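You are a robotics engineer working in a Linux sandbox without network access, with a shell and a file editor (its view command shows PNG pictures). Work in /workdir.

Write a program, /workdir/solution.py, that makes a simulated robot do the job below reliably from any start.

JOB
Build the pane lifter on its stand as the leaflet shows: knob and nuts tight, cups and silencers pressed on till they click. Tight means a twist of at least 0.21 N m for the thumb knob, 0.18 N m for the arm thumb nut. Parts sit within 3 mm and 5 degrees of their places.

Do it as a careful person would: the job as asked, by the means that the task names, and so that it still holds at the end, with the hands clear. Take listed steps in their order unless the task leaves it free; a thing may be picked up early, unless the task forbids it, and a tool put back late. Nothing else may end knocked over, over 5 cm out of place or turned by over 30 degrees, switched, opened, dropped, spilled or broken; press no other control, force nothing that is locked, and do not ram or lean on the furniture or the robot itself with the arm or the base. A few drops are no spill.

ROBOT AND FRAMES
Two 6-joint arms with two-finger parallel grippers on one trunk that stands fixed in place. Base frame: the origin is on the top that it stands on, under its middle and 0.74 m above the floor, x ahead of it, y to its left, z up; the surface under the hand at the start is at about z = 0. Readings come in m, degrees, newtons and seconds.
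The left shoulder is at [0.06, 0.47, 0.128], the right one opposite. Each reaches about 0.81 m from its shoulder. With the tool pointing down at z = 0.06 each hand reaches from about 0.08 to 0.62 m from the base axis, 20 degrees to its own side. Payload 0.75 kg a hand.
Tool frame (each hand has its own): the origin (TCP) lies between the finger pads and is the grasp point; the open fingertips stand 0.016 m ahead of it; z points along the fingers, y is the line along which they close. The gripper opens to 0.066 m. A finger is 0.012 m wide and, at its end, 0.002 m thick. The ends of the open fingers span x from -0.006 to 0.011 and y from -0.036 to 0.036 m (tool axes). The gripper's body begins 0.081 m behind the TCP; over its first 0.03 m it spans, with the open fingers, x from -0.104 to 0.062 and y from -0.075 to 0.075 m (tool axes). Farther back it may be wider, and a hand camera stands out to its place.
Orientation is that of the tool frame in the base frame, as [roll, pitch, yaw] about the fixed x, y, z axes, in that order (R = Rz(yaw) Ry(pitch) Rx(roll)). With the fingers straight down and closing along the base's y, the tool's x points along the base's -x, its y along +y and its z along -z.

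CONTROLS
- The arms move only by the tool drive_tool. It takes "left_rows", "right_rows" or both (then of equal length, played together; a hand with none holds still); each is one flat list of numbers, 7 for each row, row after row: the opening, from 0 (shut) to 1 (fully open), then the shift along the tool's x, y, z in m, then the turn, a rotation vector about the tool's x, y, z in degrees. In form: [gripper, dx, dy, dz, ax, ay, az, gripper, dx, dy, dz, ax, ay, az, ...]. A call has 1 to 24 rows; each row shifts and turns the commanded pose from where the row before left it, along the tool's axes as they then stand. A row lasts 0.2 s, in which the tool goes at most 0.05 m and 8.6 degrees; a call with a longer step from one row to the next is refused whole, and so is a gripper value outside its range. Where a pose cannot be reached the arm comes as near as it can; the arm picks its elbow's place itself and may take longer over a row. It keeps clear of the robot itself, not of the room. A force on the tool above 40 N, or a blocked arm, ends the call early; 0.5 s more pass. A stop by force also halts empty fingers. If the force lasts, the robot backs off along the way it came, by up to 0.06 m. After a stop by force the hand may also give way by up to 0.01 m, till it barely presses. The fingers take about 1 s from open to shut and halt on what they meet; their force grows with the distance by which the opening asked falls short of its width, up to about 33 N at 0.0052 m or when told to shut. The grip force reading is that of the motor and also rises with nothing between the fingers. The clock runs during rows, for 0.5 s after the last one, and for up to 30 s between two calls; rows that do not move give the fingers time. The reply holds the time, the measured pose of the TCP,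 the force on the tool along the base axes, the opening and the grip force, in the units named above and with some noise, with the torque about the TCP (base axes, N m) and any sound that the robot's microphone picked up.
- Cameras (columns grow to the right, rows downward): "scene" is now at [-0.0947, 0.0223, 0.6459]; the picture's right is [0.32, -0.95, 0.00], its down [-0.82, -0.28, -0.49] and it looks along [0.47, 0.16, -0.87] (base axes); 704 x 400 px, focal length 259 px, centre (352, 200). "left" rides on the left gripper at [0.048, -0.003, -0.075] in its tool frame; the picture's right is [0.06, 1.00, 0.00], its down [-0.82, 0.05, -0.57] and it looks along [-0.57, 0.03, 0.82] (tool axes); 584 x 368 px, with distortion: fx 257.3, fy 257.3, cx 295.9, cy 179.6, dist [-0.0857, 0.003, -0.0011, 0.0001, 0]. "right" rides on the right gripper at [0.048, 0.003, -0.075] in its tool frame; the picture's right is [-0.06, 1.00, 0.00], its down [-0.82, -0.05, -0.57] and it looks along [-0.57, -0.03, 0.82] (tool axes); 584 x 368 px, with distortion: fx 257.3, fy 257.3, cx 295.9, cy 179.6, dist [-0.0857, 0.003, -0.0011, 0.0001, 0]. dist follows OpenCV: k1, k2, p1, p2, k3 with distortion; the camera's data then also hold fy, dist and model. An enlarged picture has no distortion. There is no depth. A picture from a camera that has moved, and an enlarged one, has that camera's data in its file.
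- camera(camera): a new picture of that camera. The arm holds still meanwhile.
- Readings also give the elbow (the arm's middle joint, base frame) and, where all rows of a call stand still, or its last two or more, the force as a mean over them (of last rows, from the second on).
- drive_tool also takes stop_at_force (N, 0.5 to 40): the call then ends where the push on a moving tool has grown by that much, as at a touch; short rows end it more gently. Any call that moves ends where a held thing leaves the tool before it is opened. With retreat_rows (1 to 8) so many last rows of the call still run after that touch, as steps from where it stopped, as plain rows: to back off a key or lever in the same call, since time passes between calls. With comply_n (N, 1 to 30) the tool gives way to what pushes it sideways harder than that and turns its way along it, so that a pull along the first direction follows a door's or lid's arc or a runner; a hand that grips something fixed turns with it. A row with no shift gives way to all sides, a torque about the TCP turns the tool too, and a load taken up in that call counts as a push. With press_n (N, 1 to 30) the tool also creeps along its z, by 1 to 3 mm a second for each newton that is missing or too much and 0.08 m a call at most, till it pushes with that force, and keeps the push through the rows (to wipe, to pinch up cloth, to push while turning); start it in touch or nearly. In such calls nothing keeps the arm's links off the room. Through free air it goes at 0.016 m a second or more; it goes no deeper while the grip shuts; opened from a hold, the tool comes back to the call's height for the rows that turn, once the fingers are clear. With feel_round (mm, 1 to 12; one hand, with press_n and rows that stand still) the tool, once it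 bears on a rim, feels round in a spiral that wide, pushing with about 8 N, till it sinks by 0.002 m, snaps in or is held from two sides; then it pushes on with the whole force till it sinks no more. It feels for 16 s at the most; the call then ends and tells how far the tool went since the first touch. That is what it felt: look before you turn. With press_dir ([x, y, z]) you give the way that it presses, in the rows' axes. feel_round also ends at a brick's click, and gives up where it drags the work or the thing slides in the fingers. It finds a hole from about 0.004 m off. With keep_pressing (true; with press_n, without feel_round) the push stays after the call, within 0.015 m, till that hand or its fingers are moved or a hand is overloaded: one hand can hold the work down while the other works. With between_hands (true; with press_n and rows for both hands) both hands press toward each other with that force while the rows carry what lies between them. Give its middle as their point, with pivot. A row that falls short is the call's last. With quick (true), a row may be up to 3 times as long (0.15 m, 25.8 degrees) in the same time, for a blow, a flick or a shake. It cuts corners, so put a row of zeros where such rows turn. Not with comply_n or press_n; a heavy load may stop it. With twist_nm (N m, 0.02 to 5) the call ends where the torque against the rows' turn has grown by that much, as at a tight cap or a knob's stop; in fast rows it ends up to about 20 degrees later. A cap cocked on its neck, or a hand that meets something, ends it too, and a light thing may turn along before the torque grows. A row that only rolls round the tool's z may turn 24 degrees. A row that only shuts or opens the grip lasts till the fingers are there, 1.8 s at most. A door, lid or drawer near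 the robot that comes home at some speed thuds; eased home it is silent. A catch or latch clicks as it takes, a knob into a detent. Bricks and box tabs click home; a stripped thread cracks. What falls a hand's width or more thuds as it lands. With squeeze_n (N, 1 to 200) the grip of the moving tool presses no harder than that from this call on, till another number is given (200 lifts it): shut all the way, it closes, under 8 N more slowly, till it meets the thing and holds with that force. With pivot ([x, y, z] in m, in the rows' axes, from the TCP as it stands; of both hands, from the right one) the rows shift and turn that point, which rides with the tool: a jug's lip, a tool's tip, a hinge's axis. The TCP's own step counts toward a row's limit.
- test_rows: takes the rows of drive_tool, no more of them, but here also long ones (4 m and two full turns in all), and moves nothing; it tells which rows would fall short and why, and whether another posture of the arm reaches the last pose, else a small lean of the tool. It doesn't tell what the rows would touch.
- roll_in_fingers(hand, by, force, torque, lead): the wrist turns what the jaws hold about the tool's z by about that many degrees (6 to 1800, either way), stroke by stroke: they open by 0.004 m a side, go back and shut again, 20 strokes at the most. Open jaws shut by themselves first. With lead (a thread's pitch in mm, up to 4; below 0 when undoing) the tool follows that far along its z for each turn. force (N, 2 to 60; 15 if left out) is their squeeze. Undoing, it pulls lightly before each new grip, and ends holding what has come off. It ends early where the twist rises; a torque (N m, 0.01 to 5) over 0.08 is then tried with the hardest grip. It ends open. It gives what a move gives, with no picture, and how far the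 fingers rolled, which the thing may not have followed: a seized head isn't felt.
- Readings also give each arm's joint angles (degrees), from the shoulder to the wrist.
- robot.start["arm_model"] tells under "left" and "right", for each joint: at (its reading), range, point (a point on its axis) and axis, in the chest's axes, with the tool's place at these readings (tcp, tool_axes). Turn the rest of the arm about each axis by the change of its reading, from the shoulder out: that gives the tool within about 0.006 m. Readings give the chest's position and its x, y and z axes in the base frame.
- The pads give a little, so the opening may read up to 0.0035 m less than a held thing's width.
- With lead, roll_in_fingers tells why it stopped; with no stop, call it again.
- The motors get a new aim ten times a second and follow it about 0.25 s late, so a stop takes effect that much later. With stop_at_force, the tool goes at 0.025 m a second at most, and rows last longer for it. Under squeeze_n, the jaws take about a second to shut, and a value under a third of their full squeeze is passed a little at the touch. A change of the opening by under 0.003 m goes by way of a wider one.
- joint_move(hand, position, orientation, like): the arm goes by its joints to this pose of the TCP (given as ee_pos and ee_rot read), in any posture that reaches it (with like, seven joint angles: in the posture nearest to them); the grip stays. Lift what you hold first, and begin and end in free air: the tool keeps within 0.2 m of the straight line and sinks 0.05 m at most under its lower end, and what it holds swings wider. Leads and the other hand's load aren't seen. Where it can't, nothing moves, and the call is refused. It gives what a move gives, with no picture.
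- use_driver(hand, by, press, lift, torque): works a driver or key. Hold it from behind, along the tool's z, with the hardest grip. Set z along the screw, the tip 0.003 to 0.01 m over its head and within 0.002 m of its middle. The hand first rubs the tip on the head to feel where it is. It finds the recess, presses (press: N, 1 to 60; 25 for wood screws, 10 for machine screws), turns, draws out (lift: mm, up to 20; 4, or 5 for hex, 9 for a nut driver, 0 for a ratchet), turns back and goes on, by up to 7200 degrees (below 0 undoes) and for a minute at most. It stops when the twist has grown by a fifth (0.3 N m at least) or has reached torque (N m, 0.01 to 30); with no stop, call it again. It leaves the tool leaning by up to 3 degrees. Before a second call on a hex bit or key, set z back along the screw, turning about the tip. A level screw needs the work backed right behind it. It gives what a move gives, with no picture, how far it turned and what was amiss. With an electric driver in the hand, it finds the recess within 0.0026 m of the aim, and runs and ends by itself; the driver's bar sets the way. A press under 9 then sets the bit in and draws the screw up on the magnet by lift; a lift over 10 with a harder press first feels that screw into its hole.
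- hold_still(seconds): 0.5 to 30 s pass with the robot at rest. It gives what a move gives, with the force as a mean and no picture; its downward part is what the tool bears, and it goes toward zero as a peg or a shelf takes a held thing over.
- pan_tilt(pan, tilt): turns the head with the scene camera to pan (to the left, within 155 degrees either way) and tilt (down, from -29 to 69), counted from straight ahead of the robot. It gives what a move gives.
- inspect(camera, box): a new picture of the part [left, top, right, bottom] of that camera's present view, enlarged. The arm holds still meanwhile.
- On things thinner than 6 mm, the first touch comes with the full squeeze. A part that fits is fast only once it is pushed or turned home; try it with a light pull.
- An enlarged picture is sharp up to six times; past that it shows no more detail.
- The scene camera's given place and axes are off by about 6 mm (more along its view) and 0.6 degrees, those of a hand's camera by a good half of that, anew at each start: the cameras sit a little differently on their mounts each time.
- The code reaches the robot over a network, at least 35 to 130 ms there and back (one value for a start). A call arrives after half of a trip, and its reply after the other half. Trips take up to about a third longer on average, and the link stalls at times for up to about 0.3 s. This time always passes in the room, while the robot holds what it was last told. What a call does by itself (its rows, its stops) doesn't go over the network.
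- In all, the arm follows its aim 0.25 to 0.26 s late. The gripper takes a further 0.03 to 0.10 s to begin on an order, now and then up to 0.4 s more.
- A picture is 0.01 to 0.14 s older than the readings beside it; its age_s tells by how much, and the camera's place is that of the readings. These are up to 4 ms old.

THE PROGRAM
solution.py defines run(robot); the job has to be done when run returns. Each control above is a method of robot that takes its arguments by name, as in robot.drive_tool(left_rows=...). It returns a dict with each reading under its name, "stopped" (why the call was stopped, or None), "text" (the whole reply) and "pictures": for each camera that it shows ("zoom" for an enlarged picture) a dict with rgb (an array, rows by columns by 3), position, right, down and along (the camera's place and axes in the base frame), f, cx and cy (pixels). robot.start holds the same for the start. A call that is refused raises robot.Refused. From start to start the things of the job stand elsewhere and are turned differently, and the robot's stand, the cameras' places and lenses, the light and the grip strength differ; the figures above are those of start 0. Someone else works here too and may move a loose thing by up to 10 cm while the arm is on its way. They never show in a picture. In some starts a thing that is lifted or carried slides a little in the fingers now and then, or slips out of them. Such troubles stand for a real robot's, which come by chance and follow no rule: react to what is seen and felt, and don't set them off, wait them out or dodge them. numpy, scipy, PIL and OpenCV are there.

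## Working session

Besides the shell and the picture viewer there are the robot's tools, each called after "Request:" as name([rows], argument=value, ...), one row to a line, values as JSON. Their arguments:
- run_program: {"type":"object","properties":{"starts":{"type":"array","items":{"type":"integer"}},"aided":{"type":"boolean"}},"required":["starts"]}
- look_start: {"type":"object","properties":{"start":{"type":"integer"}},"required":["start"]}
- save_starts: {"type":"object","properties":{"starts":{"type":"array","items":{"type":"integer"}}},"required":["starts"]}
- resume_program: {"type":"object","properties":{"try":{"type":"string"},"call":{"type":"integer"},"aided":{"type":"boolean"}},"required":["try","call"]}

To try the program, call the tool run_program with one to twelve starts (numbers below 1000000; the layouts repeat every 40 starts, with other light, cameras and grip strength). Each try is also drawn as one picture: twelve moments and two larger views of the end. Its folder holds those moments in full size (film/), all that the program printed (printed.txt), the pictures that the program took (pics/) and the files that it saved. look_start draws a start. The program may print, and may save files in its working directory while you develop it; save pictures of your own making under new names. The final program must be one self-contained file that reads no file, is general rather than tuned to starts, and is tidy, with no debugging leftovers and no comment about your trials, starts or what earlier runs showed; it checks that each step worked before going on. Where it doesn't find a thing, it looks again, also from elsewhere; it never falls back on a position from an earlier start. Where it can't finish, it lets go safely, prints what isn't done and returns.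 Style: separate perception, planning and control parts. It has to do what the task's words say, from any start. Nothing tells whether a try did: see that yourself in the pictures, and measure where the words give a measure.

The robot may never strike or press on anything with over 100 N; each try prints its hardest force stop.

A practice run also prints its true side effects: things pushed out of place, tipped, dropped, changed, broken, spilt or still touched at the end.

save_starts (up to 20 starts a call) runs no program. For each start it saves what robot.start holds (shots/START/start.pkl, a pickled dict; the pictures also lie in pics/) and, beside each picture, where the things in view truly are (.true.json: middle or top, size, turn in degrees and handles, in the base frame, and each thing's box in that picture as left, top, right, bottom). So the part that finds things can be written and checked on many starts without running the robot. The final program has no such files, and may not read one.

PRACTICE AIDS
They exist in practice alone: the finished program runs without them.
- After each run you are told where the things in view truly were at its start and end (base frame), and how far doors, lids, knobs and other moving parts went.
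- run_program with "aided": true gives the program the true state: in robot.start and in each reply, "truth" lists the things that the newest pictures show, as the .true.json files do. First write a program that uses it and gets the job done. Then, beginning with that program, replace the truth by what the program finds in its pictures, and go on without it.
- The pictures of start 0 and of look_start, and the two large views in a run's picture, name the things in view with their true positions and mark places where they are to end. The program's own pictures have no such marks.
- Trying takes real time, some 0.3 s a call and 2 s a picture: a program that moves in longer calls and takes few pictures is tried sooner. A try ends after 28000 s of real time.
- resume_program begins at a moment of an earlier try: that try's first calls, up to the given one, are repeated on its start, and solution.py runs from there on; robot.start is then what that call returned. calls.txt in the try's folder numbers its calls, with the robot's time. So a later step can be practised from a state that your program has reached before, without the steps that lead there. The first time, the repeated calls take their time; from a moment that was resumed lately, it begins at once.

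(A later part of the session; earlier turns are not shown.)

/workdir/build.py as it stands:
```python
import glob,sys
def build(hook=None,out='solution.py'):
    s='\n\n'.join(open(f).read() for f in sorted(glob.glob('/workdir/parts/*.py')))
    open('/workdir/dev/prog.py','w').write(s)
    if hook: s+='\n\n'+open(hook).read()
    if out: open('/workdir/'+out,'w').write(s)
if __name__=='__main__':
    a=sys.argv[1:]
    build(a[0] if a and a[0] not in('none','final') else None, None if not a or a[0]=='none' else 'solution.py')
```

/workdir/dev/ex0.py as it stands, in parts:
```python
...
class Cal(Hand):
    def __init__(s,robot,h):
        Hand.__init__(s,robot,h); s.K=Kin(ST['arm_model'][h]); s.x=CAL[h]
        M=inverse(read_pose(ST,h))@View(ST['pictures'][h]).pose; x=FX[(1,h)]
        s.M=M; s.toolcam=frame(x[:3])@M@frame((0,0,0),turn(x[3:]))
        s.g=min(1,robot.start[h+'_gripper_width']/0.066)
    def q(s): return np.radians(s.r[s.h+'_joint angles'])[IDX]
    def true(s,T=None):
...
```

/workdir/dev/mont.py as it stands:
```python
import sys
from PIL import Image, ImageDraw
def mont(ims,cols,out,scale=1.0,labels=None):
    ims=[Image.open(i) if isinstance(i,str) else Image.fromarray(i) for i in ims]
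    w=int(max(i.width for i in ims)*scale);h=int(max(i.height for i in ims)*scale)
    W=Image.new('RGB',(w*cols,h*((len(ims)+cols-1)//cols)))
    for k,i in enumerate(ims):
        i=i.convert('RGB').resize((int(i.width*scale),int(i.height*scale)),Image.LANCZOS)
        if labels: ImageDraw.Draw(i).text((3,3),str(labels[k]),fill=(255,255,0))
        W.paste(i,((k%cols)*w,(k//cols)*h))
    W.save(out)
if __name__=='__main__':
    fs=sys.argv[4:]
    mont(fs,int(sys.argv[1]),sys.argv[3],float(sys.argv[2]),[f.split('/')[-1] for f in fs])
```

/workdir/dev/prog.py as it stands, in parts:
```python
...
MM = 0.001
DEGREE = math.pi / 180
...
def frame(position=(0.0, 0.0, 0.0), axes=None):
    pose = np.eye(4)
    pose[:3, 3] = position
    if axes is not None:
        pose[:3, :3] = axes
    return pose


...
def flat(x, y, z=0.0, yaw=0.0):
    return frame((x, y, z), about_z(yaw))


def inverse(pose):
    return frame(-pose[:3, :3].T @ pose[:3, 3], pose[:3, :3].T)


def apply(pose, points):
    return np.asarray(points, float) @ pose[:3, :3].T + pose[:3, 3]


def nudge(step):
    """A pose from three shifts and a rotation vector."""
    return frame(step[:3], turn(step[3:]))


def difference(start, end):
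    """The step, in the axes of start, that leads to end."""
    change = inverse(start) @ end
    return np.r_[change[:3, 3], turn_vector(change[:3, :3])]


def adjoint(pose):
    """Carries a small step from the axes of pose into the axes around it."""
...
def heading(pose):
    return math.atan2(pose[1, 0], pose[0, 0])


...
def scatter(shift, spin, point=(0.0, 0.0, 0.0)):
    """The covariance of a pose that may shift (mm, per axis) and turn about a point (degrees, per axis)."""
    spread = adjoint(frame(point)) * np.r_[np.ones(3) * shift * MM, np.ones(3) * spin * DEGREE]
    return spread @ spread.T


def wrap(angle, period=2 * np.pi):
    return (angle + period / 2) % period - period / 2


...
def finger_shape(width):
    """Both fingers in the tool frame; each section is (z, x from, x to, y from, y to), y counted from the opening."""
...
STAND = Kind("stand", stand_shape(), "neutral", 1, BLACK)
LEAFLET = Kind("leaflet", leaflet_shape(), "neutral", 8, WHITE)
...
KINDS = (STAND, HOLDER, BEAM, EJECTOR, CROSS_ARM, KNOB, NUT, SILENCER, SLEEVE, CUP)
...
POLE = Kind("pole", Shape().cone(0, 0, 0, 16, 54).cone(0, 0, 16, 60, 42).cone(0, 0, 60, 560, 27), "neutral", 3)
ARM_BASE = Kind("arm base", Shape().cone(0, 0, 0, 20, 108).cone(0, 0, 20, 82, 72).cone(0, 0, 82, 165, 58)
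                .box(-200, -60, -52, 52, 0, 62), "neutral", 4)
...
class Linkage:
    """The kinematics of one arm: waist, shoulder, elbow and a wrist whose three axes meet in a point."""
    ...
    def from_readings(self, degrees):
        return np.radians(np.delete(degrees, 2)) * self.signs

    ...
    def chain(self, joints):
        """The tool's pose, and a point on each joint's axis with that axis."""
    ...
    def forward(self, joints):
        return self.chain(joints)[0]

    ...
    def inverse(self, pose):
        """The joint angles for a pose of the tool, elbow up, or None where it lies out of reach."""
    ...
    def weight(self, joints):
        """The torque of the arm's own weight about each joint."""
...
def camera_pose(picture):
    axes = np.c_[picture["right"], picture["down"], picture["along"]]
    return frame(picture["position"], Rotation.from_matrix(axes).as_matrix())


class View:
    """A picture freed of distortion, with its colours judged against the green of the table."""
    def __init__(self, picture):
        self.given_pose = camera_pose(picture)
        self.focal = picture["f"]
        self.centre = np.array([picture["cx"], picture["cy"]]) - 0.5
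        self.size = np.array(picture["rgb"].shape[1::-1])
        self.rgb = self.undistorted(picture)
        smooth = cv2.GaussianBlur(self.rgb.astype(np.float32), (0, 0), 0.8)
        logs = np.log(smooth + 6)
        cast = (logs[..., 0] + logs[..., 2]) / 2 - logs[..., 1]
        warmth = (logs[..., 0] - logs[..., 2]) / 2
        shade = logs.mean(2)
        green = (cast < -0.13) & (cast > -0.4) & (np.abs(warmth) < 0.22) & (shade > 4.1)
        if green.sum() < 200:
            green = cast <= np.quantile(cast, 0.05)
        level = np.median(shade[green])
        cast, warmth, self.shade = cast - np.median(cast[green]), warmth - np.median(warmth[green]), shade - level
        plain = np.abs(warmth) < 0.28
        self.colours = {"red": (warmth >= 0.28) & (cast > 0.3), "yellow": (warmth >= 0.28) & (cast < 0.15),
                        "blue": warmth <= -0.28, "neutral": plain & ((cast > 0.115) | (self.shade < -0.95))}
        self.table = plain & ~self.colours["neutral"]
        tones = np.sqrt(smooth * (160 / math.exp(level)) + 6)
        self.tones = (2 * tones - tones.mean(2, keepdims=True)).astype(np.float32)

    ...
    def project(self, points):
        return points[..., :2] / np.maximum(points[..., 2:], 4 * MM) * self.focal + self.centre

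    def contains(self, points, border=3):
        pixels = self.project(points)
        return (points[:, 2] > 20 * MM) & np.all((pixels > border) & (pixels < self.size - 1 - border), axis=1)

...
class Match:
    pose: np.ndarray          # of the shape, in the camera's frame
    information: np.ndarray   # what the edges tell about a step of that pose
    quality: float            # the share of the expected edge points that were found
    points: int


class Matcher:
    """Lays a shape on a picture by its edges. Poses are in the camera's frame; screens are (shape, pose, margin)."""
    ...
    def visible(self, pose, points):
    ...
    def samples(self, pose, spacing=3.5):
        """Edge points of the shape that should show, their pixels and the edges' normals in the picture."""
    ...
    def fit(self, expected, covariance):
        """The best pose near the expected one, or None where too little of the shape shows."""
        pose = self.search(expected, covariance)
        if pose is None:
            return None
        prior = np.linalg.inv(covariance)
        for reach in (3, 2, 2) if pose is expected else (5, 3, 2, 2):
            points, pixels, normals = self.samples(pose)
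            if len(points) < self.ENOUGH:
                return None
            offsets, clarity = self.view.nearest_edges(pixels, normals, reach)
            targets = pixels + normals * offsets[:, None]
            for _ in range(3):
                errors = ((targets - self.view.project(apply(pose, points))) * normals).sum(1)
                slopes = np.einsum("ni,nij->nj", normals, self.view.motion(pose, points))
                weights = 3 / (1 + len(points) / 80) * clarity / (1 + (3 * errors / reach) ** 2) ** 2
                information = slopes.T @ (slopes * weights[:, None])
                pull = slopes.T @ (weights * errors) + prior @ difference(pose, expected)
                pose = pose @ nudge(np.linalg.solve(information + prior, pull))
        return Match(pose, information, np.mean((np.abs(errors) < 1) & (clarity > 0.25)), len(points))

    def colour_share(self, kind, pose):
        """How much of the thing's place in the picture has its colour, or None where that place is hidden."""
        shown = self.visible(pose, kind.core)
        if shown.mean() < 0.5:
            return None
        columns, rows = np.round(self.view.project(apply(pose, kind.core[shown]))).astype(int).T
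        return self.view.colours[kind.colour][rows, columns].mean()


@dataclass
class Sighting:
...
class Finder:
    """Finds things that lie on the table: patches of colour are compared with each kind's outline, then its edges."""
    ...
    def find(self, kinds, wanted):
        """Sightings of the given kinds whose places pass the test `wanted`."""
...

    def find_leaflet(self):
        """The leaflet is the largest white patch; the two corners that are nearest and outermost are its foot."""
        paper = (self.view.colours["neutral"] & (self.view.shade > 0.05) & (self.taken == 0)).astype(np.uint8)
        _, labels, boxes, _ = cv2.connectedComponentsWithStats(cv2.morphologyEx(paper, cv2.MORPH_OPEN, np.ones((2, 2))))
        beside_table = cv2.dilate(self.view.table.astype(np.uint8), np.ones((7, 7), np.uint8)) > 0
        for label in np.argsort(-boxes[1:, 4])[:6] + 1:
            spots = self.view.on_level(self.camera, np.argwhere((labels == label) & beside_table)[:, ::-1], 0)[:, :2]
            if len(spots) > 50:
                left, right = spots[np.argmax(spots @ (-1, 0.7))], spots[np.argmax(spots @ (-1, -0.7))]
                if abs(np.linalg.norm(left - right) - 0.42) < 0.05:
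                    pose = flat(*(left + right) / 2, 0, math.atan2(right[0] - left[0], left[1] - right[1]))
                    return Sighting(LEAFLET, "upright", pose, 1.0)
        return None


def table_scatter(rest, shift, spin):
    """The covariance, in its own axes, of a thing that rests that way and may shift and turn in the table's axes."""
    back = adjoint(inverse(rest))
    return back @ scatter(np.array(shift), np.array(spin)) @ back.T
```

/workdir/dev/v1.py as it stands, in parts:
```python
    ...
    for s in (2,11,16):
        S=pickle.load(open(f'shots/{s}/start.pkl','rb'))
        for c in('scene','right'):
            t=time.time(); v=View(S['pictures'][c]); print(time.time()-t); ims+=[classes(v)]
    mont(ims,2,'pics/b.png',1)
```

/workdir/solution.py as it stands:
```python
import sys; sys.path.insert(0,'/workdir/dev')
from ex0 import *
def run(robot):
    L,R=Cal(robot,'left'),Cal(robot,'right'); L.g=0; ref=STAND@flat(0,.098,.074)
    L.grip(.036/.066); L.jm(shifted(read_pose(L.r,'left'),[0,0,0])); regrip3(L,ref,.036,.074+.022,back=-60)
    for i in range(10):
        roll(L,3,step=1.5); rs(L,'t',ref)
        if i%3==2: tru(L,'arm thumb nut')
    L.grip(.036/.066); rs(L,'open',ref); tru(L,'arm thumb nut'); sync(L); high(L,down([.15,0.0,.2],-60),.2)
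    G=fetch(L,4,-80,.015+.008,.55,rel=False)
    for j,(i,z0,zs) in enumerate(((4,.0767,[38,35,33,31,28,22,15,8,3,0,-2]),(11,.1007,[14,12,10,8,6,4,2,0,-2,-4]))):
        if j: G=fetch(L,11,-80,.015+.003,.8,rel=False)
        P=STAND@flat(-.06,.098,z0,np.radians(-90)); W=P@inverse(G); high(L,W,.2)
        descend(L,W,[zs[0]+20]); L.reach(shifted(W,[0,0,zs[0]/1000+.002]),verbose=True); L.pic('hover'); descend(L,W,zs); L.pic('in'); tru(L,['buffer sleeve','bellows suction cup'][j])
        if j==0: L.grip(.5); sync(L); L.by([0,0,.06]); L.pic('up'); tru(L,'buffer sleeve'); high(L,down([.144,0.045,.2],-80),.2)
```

View /workdir/pics/b.png

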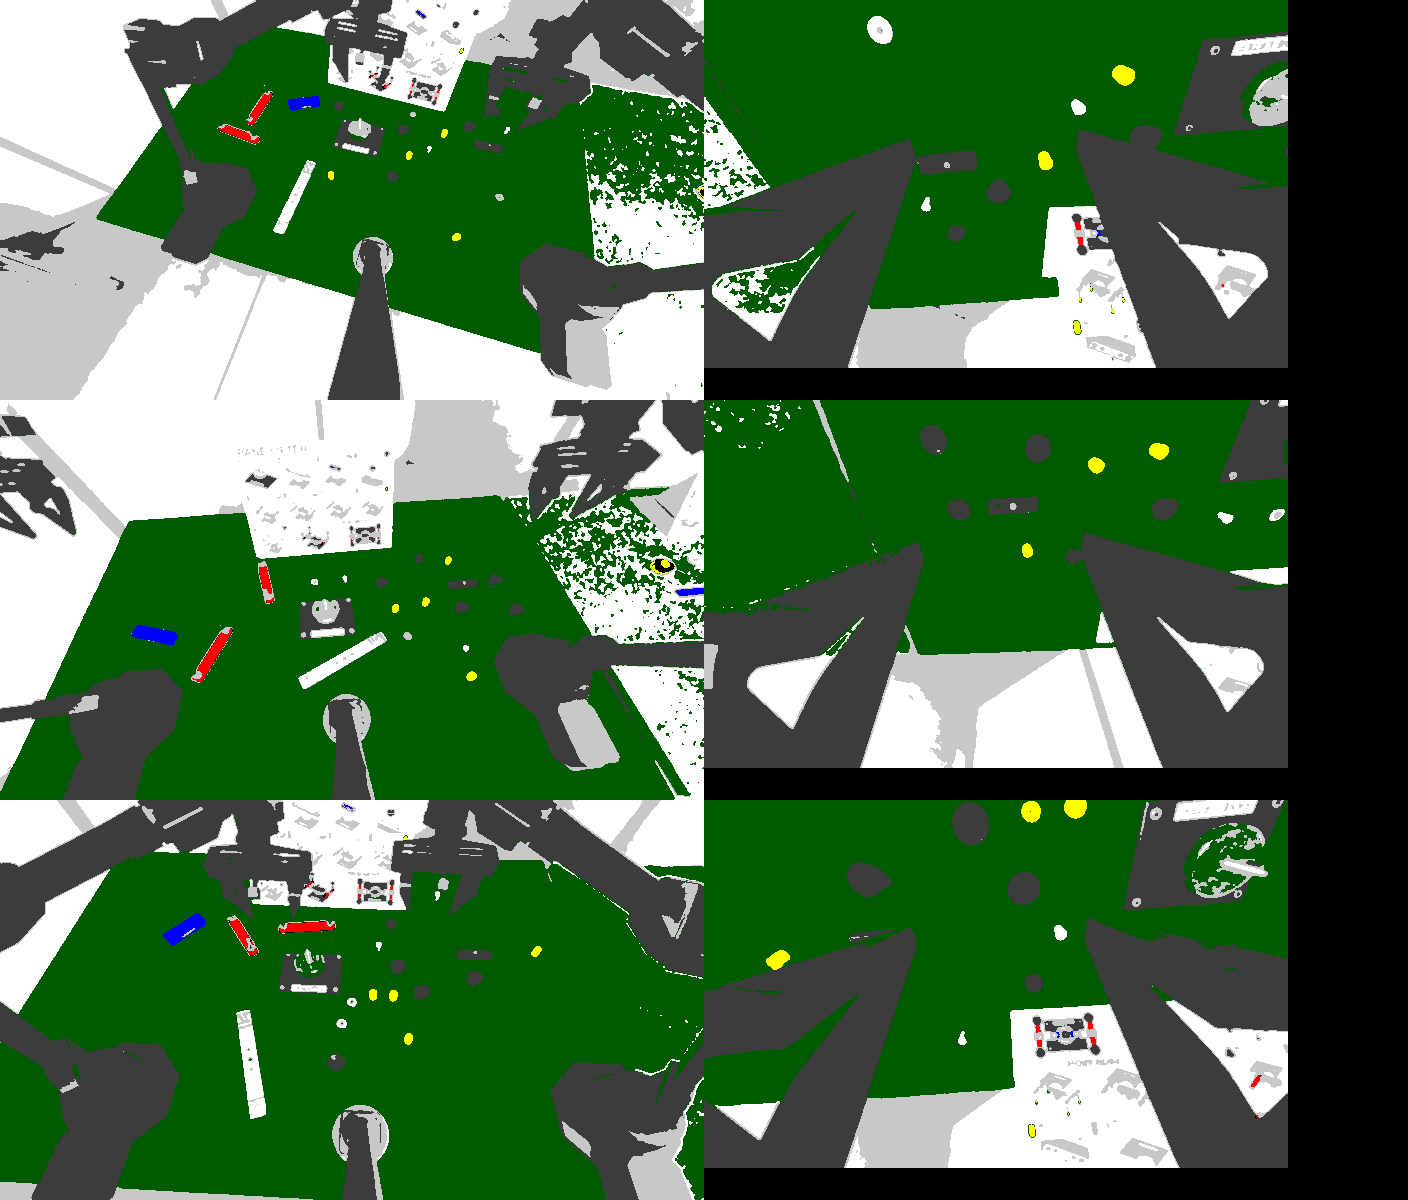

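```bash
cd /workdir; python3 - <<'EOF'
s=open('parts/c_vision.py').read()
s=s.replace('''        self.table = plain & ~self.colours["neutral"]
''','''        self.table = (np.abs(warmth) < 0.11) & ~self.colours["neutral"]
''')
a=s.index('    def find_leaflet'); b=s.index('def table_scatter')
s=s[:a]+'''    def find_leaflet(self):
        """Tries places for the leaflet's foot, which has paper above it and table before and beside it."""
        along = np.linspace(-0.195, 0.195, 12)
        on_paper = [(0.006, y, 0.012) for y in along] + [(0.015, y, 0.03) for y in (-0.2, 0.2)] * 2
        on_table = [(-0.012, y, 0) for y in along] + [(x, y, 0) for x in (0.005, 0.015, 0.025) for y in (-0.23, 0.23)]
        paper = self.view.colours["neutral"] & (self.view.shade > -0.2)
        places = np.mgrid[0.2:0.8:0.01, -0.45:0.45:0.01, 0:1].reshape(3, -1).T
        best = Sighting(LEAFLET, "upright", np.eye(4), 0.0)
        for yaw in np.arange(-24, 25, 3) * DEGREE:
            votes = []
            for marks, mask in ((on_paper, paper), (on_table, self.view.table)):
                pixels = self.view.project(apply(self.to_camera, places[:, None] + apply(flat(0, 0, 0, yaw), marks)))
                pixels = np.clip(np.round(pixels).astype(int), 0, self.view.size - 1)
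                votes.append(mask[pixels[..., 1], pixels[..., 0]].mean(1))
            scores = votes[0] * votes[1]
            if scores.max() > best.score:
                best.pose, best.score = flat(*places[scores.argmax()], yaw), scores.max()
        if best.score > 0.6:
            covariance = scatter(np.array([8, 8, 0.5]), np.array([0.5, 3, 2]))
            best.match = Matcher(self.view, LEAFLET.shape, self.screens).fit(self.to_camera @ best.pose, covariance)
        if best.match is None:
            return None
        best.pose = self.camera @ best.match.pose
        return best


'''+s[b:]
s=s.replace('''    information: np.ndarray   # what the edges tell about a step of that pose
''','''    information: np.ndarray   # how sharply the edges fix a step of that pose
    pull: np.ndarray          # and how they still pull on it
''')
s=s.replace('''                pull = slopes.T @ (weights * errors) + prior @ difference(pose, expected)
                pose = pose @ nudge(np.linalg.solve(information + prior, pull))
        return Match(pose, information, np.mean((np.abs(errors) < 1) & (clarity > 0.25)), len(points))

    def colour_share(self, kind, pose):
        """How much of the thing's place in the picture has its colour, or None where that place is hidden."""
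        shown = self.visible(pose, kind.core)
        if shown.mean() < 0.5:
            return None
        columns, rows = np.round(self.view.project(apply(pose, kind.core[shown]))).astype(int).T
        return self.view.colours[kind.colour][rows, columns].mean()
''','''                pull = slopes.T @ (weights * errors)
                step = np.linalg.solve(information + prior, pull + prior @ difference(pose, expected))
                pose = pose @ nudge(step)
        quality = np.mean((np.abs(errors) < 1) & (clarity > 0.25))
        return Match(pose, information, pull - information @ step, quality, len(points))

    def share(self, mask, pose, points):
        """The share of the points that fall on a mask, or None where most of them are hidden."""
        shown = self.visible(pose, points)
        if shown.mean() < 0.3:
            return None
        columns, rows = np.round(self.view.project(apply(pose, points[shown]))).astype(int).T
        return mask[rows, columns].mean()
''')
open('parts/c_vision.py','w').write(s)
EOF
cat > parts/d_world.py <<'EOF'
# ======================================================================================
# Perception: where everything is
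# ======================================================================================

class Node:
    """A frame whose pose on its parent is known only roughly."""

    size = 6

    def __init__(self, parent, local):
        self.parent, self.local = parent, local

    def pose(self):
        return self.local if self.parent is None else self.parent.pose() @ self.local

    def twists(self):
        """How the frame moves, in the base frame, with each of its unknowns."""
        return adjoint(self.pose())

    def correct(self, step):
        self.local = self.local @ nudge(step)


class Joints(Node):
    """An arm's joints: each truly stands off its reading by an offset, and gives way under the arm's weight."""

    size = 12

    def __init__(self, parent, linkage, readings):
        super().__init__(parent, None)
        self.linkage, self.errors = linkage, np.zeros(12)
        self.set(readings)

    def set(self, readings):
        self.readings, self.load = readings, self.linkage.weight(readings)
        self.correct(0)

    def hidden(self, load):
        return self.errors[:6] + self.errors[6:] * load

    def correct(self, step):
        self.errors += step
        self.local, self.points, self.axes = self.linkage.chain(self.readings + self.hidden(self.load))

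    def twists(self):
        twists = adjoint(self.parent.pose()) @ np.r_[np.cross(self.points, self.axes).T, self.axes.T]
        return np.c_[twists, twists * self.load]


class Body(Node):
    """A thing. Its state is loose, held, mounted, fixed or robot."""

    def __init__(self, kind, parent, local, state, rest="upright", score=0.0):
        super().__init__(parent, local)
        self.kind, self.state, self.rest, self.score = kind, state, rest, score
        self.misses = 0

    def grip_point(self):
        return apply(self.pose(), self.kind.grip_point)


class Estimate:
    """An extended Kalman filter over the unknowns of all nodes."""

    MODEL_ERROR = scatter(0.15, 0.15)

    def __init__(self):
        self.priors, self.spans, self.covariance = {}, {}, np.zeros((0, 0))

    def add(self, node, covariance):
        count = len(self.covariance)
        self.priors[node], self.spans[node] = covariance, slice(count, count + node.size)
        self.covariance = np.pad(self.covariance, (0, node.size))
        self.loosen(node, covariance)
        return node

    def remove(self, node):
        span, start = self.spans.pop(node), 0
        del self.priors[node]
        self.covariance = np.delete(np.delete(self.covariance, span, 0), span, 1)
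        for other in self.spans:
            self.spans[other], start = slice(start, start + other.size), start + other.size

    def loosen(self, node, covariance, keep=1.0):
        span = self.spans[node]
        self.covariance[span] *= keep
        self.covariance[:, span] *= keep
        self.covariance[span, span] += covariance

    def restart(self):
        """Keeps the present values, but with the first uncertainty."""
        for node, covariance in self.priors.items():
            self.loosen(node, covariance, keep=0.0)

    def expect(self, body, camera):
        """The body's pose as the camera should see it, its covariance, and its slopes by the unknowns."""
        slopes = np.zeros((6, len(self.covariance)))
        for node, sign in ((body, 1), (camera, -1)):
            while node is not None:
                slopes[:, self.spans[node]] += sign * node.twists()
                node = node.parent
        slopes = adjoint(inverse(body.pose())) @ slopes
        return inverse(camera.pose()) @ body.pose(), slopes @ self.covariance @ slopes.T + self.MODEL_ERROR, slopes

    def update(self, body, camera, match):
        expected, covariance, slopes = self.expect(body, camera)
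        prior = np.linalg.inv(covariance)
        after = np.linalg.inv(prior + match.information)
        gain = self.covariance @ slopes.T @ prior
        step = gain @ after @ (match.pull + match.information @ difference(expected, match.pose))
        goal = expected @ nudge(slopes @ step)
        for _ in range(2):
            for node, span in self.spans.items():
                node.correct(step[span])
            step = gain @ difference(inverse(camera.pose()) @ body.pose(), goal)
        self.covariance -= gain @ (covariance - after) @ gain.T
        self.covariance = (self.covariance + self.covariance.T) / 2


class Arm:
    """What is known of one arm. Joint angles are always those that the robot reads."""

    SWAY = scatter(0.35, 0.12)      # what the model of the joints leaves unexplained in any one posture

    def __init__(self, side, start, estimate):
        self.side, self.estimate = side, estimate
        self.linkage = Linkage(start["arm_model"][side], np.array(start["chest position"]))
        tool = self.read_pose(start)
        self.mount = inverse(tool) @ camera_pose(start["pictures"][side])
        self.width = start[side + "_gripper_width"]
        self.held = None
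        self.pictured = self.linkage.inverse(tool)
        errors = np.diag(np.radians([2.0] * 6 + [0, 0.1, 0.1, 0.3, 0.3, 0]) ** 2)
        self.base = estimate.add(Node(None, np.eye(4)), scatter(4, 0.3, self.linkage.shoulder))
        self.joints = estimate.add(Joints(self.base, self.linkage, self.pictured), errors)
        self.sway = estimate.add(Node(self.joints, np.eye(4)), self.SWAY)
        self.camera = estimate.add(Node(self.sway, self.mount), scatter(3, 0.4))
        self.fingers = estimate.add(Node(self.sway, np.eye(4)), scatter(0.8, 0.2))

    def read_pose(self, reply):
        axes = Rotation.from_euler("xyz", reply[self.side + "_ee_rot"], degrees=True).as_matrix()
        return frame(reply[self.side + "_ee_pos"], axes)

    def take(self, reply):
        """Takes over the readings of a reply. The pose is read more finely than the joints, so it is preferred."""
        coarse = self.linkage.from_readings(reply[self.side + "_joint angles"])
        fine = self.linkage.inverse(self.read_pose(reply))
        self.joints.set(fine if fine is not None and np.abs(fine - coarse).max() < 2 * DEGREE else coarse)
        self.width = reply[self.side + "_gripper_width"]

    def aim(self, given_pose):
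        """Makes ready for a picture of the hand's camera."""
        joints = self.linkage.inverse(given_pose @ inverse(self.mount))
        if joints is not None and np.abs(joints - self.joints.readings).max() < 90 * DEGREE:
            self.joints.set(joints)
        keep = 0.95 * math.exp(-np.linalg.norm(self.joints.readings - self.pictured) / 0.6)
        self.estimate.loosen(self.sway, (1 - keep ** 2) * self.SWAY, keep)
        self.sway.local = nudge(keep * difference(np.eye(4), self.sway.local))
        self.pictured = self.joints.readings

    @property
    def readings(self):
        return self.joints.readings

    def tool(self, joints=None):
        """Where the fingers truly are, now or at other joint angles."""
        if joints is None:
            return self.fingers.pose()
        true = joints + self.joints.hidden(self.linkage.weight(joints))
        return self.base.local @ self.linkage.forward(true) @ self.sway.local @ self.fingers.local

    def joints_for(self, tool):
        """The joint angles that put the fingers at a pose, or None."""
        true = self.linkage.inverse(inverse(self.base.local) @ tool @ inverse(self.sway.local @ self.fingers.local))
        return None if true is None else true - self.joints.hidden(self.linkage.weight(true))


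class World:
    """The arms, the cameras and the things, as all pictures so far show them."""

    GOOD = 0.5                       # the least share of a thing's edges that a picture has to show
    ON_TABLE = ((20, 20, 0), (0, 0, 15))

    def __init__(self, start):
        self.estimate = Estimate()
        self.arms = {side: Arm(side, start, self.estimate) for side in ("left", "right")}
        self.head = self.estimate.add(Node(None, np.eye(4)), scatter(0.5, 0.05))
        self.scene = self.estimate.add(Node(self.head, np.eye(4)), scatter(np.array([6, 6, 10]), 0.7))
        self.bodies, self.history = [], []
        self.add(Body(POLE, None, np.eye(4), "robot"), np.zeros((6, 6)))
        for arm in self.arms.values():
            self.add(Body(ARM_BASE, None, flat(*arm.linkage.shoulder[:2]), "robot"), np.zeros((6, 6)))

    def add(self, body, covariance):
        self.bodies.append(body)
        return self.estimate.add(body, covariance)

    def forget(self, body):
        for child in [other for other in self.bodies if other.parent is body]:
            self.forget(child)
        for arm in self.arms.values():
            arm.held = None if arm.held is body else arm.held
        self.bodies.remove(body)
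        self.estimate.remove(body)

    def move(self, body, parent, local, state, covariance):
        """Puts a body on another parent; what was known of its place no longer counts."""
        body.parent, body.local, body.state, body.misses = parent, local, state, 0
        self.estimate.loosen(body, covariance, keep=0.0)
        for arm in self.arms.values():
            arm.held = body if parent is arm.fingers else None if arm.held is body else arm.held

    def things(self, kind=None, state=None):
        return [body for body in self.bodies if kind in (None, body.kind) and state in (None, body.state)]

    def within_reach(self, point):
        spans = [np.linalg.norm(point[:2] - arm.linkage.shoulder[:2]) for arm in self.arms.values()]
        return min(spans) < 0.74 and point[0] > -0.2

    def aim(self, given_pose, arm):
        """The camera node for a picture of an arm's camera, or of the scene camera."""
        if arm is not None:
            arm.aim(given_pose)
            return arm.camera
        self.head.local = given_pose
        self.estimate.loosen(self.head, self.estimate.priors[self.head], keep=0.0)
        return self.scene

    def screens(self, arm, fingers, body=None):
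        """What may hide the body, or anything, from the camera of an arm or from the scene camera."""
        to_camera = inverse((arm.camera if arm else self.scene).pose())
        screens = [(fingers, to_camera @ arm.tool(), 0.8 * MM)] if arm else []
        target = None if body is None else apply(to_camera @ body.pose(), body.kind.middle)
        for other in self.bodies:
            if other is not body:
                pose = to_camera @ other.pose()
                if target is not None:
                    middle = apply(pose, other.kind.middle)
                    nearest = target * np.clip(middle @ target / (target @ target), 0, 1)
                    if np.linalg.norm(middle - nearest) > other.kind.radius + body.kind.radius:
                        continue
                screens.append((other.kind.shape, pose, 1.0 * MM if other.state == "held" else -0.4 * MM))
        return screens

    def observe(self, view, arm=None):
        """Corrects the estimate by a picture. Returns the match of each body that it shows."""
        camera = self.aim(view.given_pose, arm)
        fingers = finger_shape(arm.width) if arm else None
        found = {}
        if arm and arm.held is None and arm.width > 25 * MM:
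            match = Matcher(view, fingers).fit(*self.estimate.expect(arm.fingers, camera)[:2])
            if match and match.quality > 0.6:
                self.estimate.update(arm.fingers, camera, match)
                found[arm.fingers] = match
        for body in self.in_sight(view, arm, camera):
            match = self.examine(body, camera, Matcher(view, body.kind.shape, self.screens(arm, fingers, body)))
            if match:
                self.estimate.update(body, camera, match)
                found[body] = match
        if self.history is not None:
            self.history.append((view.given_pose, arm, arm and arm.readings, found))
        return found

    def in_sight(self, view, arm, camera):
        """The bodies that are worth a fit, those that fill most of the picture first."""
        to_camera, sizes = inverse(camera.pose()), {}
        for body in self.bodies:
            points = apply(to_camera @ body.pose(), body.kind.core)
            size = body.kind.radius * view.focal / np.linalg.norm(points.mean(0)) * view.contains(points).mean()
            if body.state == "held":
                size = 1000 * (arm is not None and body is arm.held)
            if body.state != "robot" and body.kind is not LEAFLET and size > 7:
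                sizes[body] = size
        return sorted(sizes, key=lambda body: -sizes[body])

    def examine(self, body, camera, matcher):
        """The body's match, if the picture shows it. Counts a miss where its place shows something else."""
        view, kind = matcher.view, body.kind
        expected, covariance, _ = self.estimate.expect(body, camera)
        match = matcher.fit(expected, covariance)
        if match and match.quality > self.GOOD:
            share = matcher.share(view.colours[kind.colour], match.pose, kind.core)
            if share is None or share > 0.4:
                body.misses = 0
                return match
        if match and (matcher.share(view.table, expected, kind.core) or 0) > 0.7:
            body.misses += 1
        return None

    def discover(self, view, arm=None, kinds=KINDS):
        """Adds the things that an observed picture shows and that aren't known yet."""
        camera = arm.camera if arm else self.scene
        fingers = finger_shape(arm.width + 2 * MM) if arm else None
        found = []
        if LEAFLET in kinds:
            found = [Finder(view, camera.pose(), self.screens(arm, fingers)).find_leaflet()]
        else:
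            kinds = [kind for kind in kinds if kind.count or not self.things(kind)]
            found = Finder(view, camera.pose(), self.screens(arm, fingers)).find(kinds, self.within_reach)
        bodies = []
        for sighting in filter(None, found):
            kind = sighting.kind
            body = Body(kind, None, sighting.pose, "loose" if kind.count else "fixed", sighting.rest, sighting.score)
            bodies.append(self.add(body, table_scatter(kind.rests[body.rest], *self.ON_TABLE)))
            self.estimate.update(body, camera, sighting.match)
            if self.history is not None:
                self.history[-1][3][body] = sighting.match
        return bodies

    def settle(self):
        """Goes through the first pictures again, now that the arms' large errors are known."""
        for _ in range(2):
            self.estimate.restart()
            for given_pose, arm, readings, found in self.history:
                if arm:
                    arm.joints.set(readings)
                camera = self.aim(given_pose, arm)
                for body, match in found.items():
                    if body in self.estimate.spans:
                        self.estimate.update(body, camera, match)
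        self.history = None
EOF
python3 build.py; cat > dev/v2.py <<'EOF'
import sys,pickle,time,json,glob; sys.path.insert(0,'/workdir/dev')
from prog import *
from mont import mont
np.set_printoptions(precision=2,suppress=True,linewidth=200)
def overlay(W,v,arm=None,found=None,k=1):
    im=cv2.resize(v.rgb,None,fx=k,fy=k,interpolation=cv2.INTER_CUBIC); cam=arm.camera if arm else W.scene; C=inverse(cam.pose()); F=finger_shape(arm.width) if arm else None
    items=[(b,b.kind.shape,W.screens(arm,F,b)) for b in W.bodies]+([(arm.fingers,F,[])] if arm else [])
    for b,sh,sc in items:
        u=Matcher(v,sh,sc).samples(C@b.pose(),3)[1]
        ok=found is None or b in found
        for x in u: im[int((x[1]+.5)*k),int((x[0]+.5)*k)]=(255,0,255) if ok else (0,255,255)
        if len(u) and isinstance(b,Body) and b.state!='robot':
            p=(u.mean(0)*k+[10,-6]).astype(int); t=b.kind.name.split()[-1][:3]+('' if b.rest=='upright' else '-'+b.rest[:2])+(' %.2f'%found[b].quality if found and b in found else '')
            cv2.putText(im,t,tuple(p.tolist()),cv2.FONT_HERSHEY_SIMPLEX,.35,(255,255,0),1)
    return im
if __name__=='__main__':
    ims=[]
    for s in range(20):
        S=pickle.load(open(f'shots/{s}/start.pkl','rb')); t=time.time()
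        W=World(S); v=View(S['pictures']['scene']); W.observe(v); W.discover(v,kinds=[LEAFLET]); W.discover(v,kinds=[STAND]); W.discover(v)
        st=W.things(STAND); lf=W.things(LEAFLET); line=f'{s} {time.time()-t:.1f}s '
        if st:
            P=st[0].pose(); line+=f'stand {P[:2,3]*1000} {np.degrees(wrap(heading(P))):.0f} sc{st[0].score:.2f} d={min(np.hypot(P[0,3]-.06,P[1,3]-y) for y in(.47,-.47)):.3f} '
        if lf: line+=f'leaf {lf[0].pose()[:2,3]*1000} {np.degrees(heading(lf[0].pose())):.0f} {lf[0].score:.2f} '
        print(line,[len(W.things(k)) for k in KINDS])
        if s in(11,16): ims.append(overlay(W,v,k=2))
    mont(ims,1,'pics/b.png',1)
EOF
python3 dev/v2.py
```

```text
0 3.1s stand [353.02 131.1 ] 179 sc1.45 d=0.448 leaf [544.93 122.54] 2 1.00  [1, 0, 1, 1, 2, 2, 1, 0, 1, 0]
1 3.0s leaf [495.18  11.58] 0 1.00  [0, 2, 1, 1, 2, 1, 0, 1, 2, 0]
2 2.4s stand [360.74 126.  ] -179 sc1.36 d=0.457 leaf [551.45  91.45] -3 1.00  [1, 1, 1, 1, 1, 1, 1, 0, 2, 0]
3 4.1s leaf [605.55  78.32] 3 0.81  [0, 2, 1, 1, 2, 3, 0, 1, 1, 0]
4 3.7s leaf [469.74 -66.42] 1 1.00  [0, 1, 1, 1, 2, 4, 1, 1, 3, 0]
5 3.8s stand [268.21 138.56] -180 sc1.25 d=0.391 leaf [463.78 186.82] -8 0.94  [1, 1, 1, 1, 2, 3, 0, 0, 2, 0]
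6 4.7s leaf [584.07 137.62] -3 0.71  [0, 1, 1, 1, 2, 3, 0, 1, 3, 0]
7 2.1s leaf [576.08  89.13] 1 1.00  [0, 1, 1, 1, 1, 2, 0, 0, 2, 0]
8 3.1s leaf [546.69 112.14] 2 1.00  [0, 2, 1, 1, 1, 3, 1, 1, 0, 0]
9 3.3s leaf [564.76 183.85] 4 0.67  [0, 1, 1, 1, 1, 3, 2, 0, 2, 0]
10 2.7s leaf [555.    66.38] -0 0.78  [0, 1, 1, 1, 1, 1, 2, 0, 0, 0]
11 4.3s leaf [490.85  10.68] 1 1.00  [0, 1, 0, 1, 1, 4, 3, 1, 3, 0]
12 3.4s leaf [558.1   60.13] -2 0.94  [0, 1, 1, 0, 2, 3, 0, 0, 0, 0]
13 3.4s leaf [574.17  25.99] 2 0.83  [0, 1, 1, 1, 2, 1, 1, 0, 3, 0]
14 3.4s stand [355.92 141.29] -73 sc1.03 d=0.442 leaf [547.61  65.14] 0 1.00  [1, 1, 1, 1, 2, 4, 0, 0, 1, 0]
15 3.0s leaf [615.89 107.42] 3 0.68  [0, 3, 1, 1, 2, 2, 2, 0, 0, 0]
16 3.3s leaf [565.86  66.03] -1 0.71  [0, 2, 1, 1, 1, 1, 1, 1, 2, 0]
17 3.9s leaf [539.02  56.44] -5 0.94  [0, 1, 1, 1, 1, 2, 1, 0, 0, 0]
18 3.4s leaf [ 630.71 -172.54] -5 1.00  [0, 1, 1, 0, 1, 3, 2, 2, 4, 0]
19 2.9s leaf [604.4  -20.83] 2 0.94  [0, 1, 1, 1, 1, 4, 1, 0, 0, 0]
```

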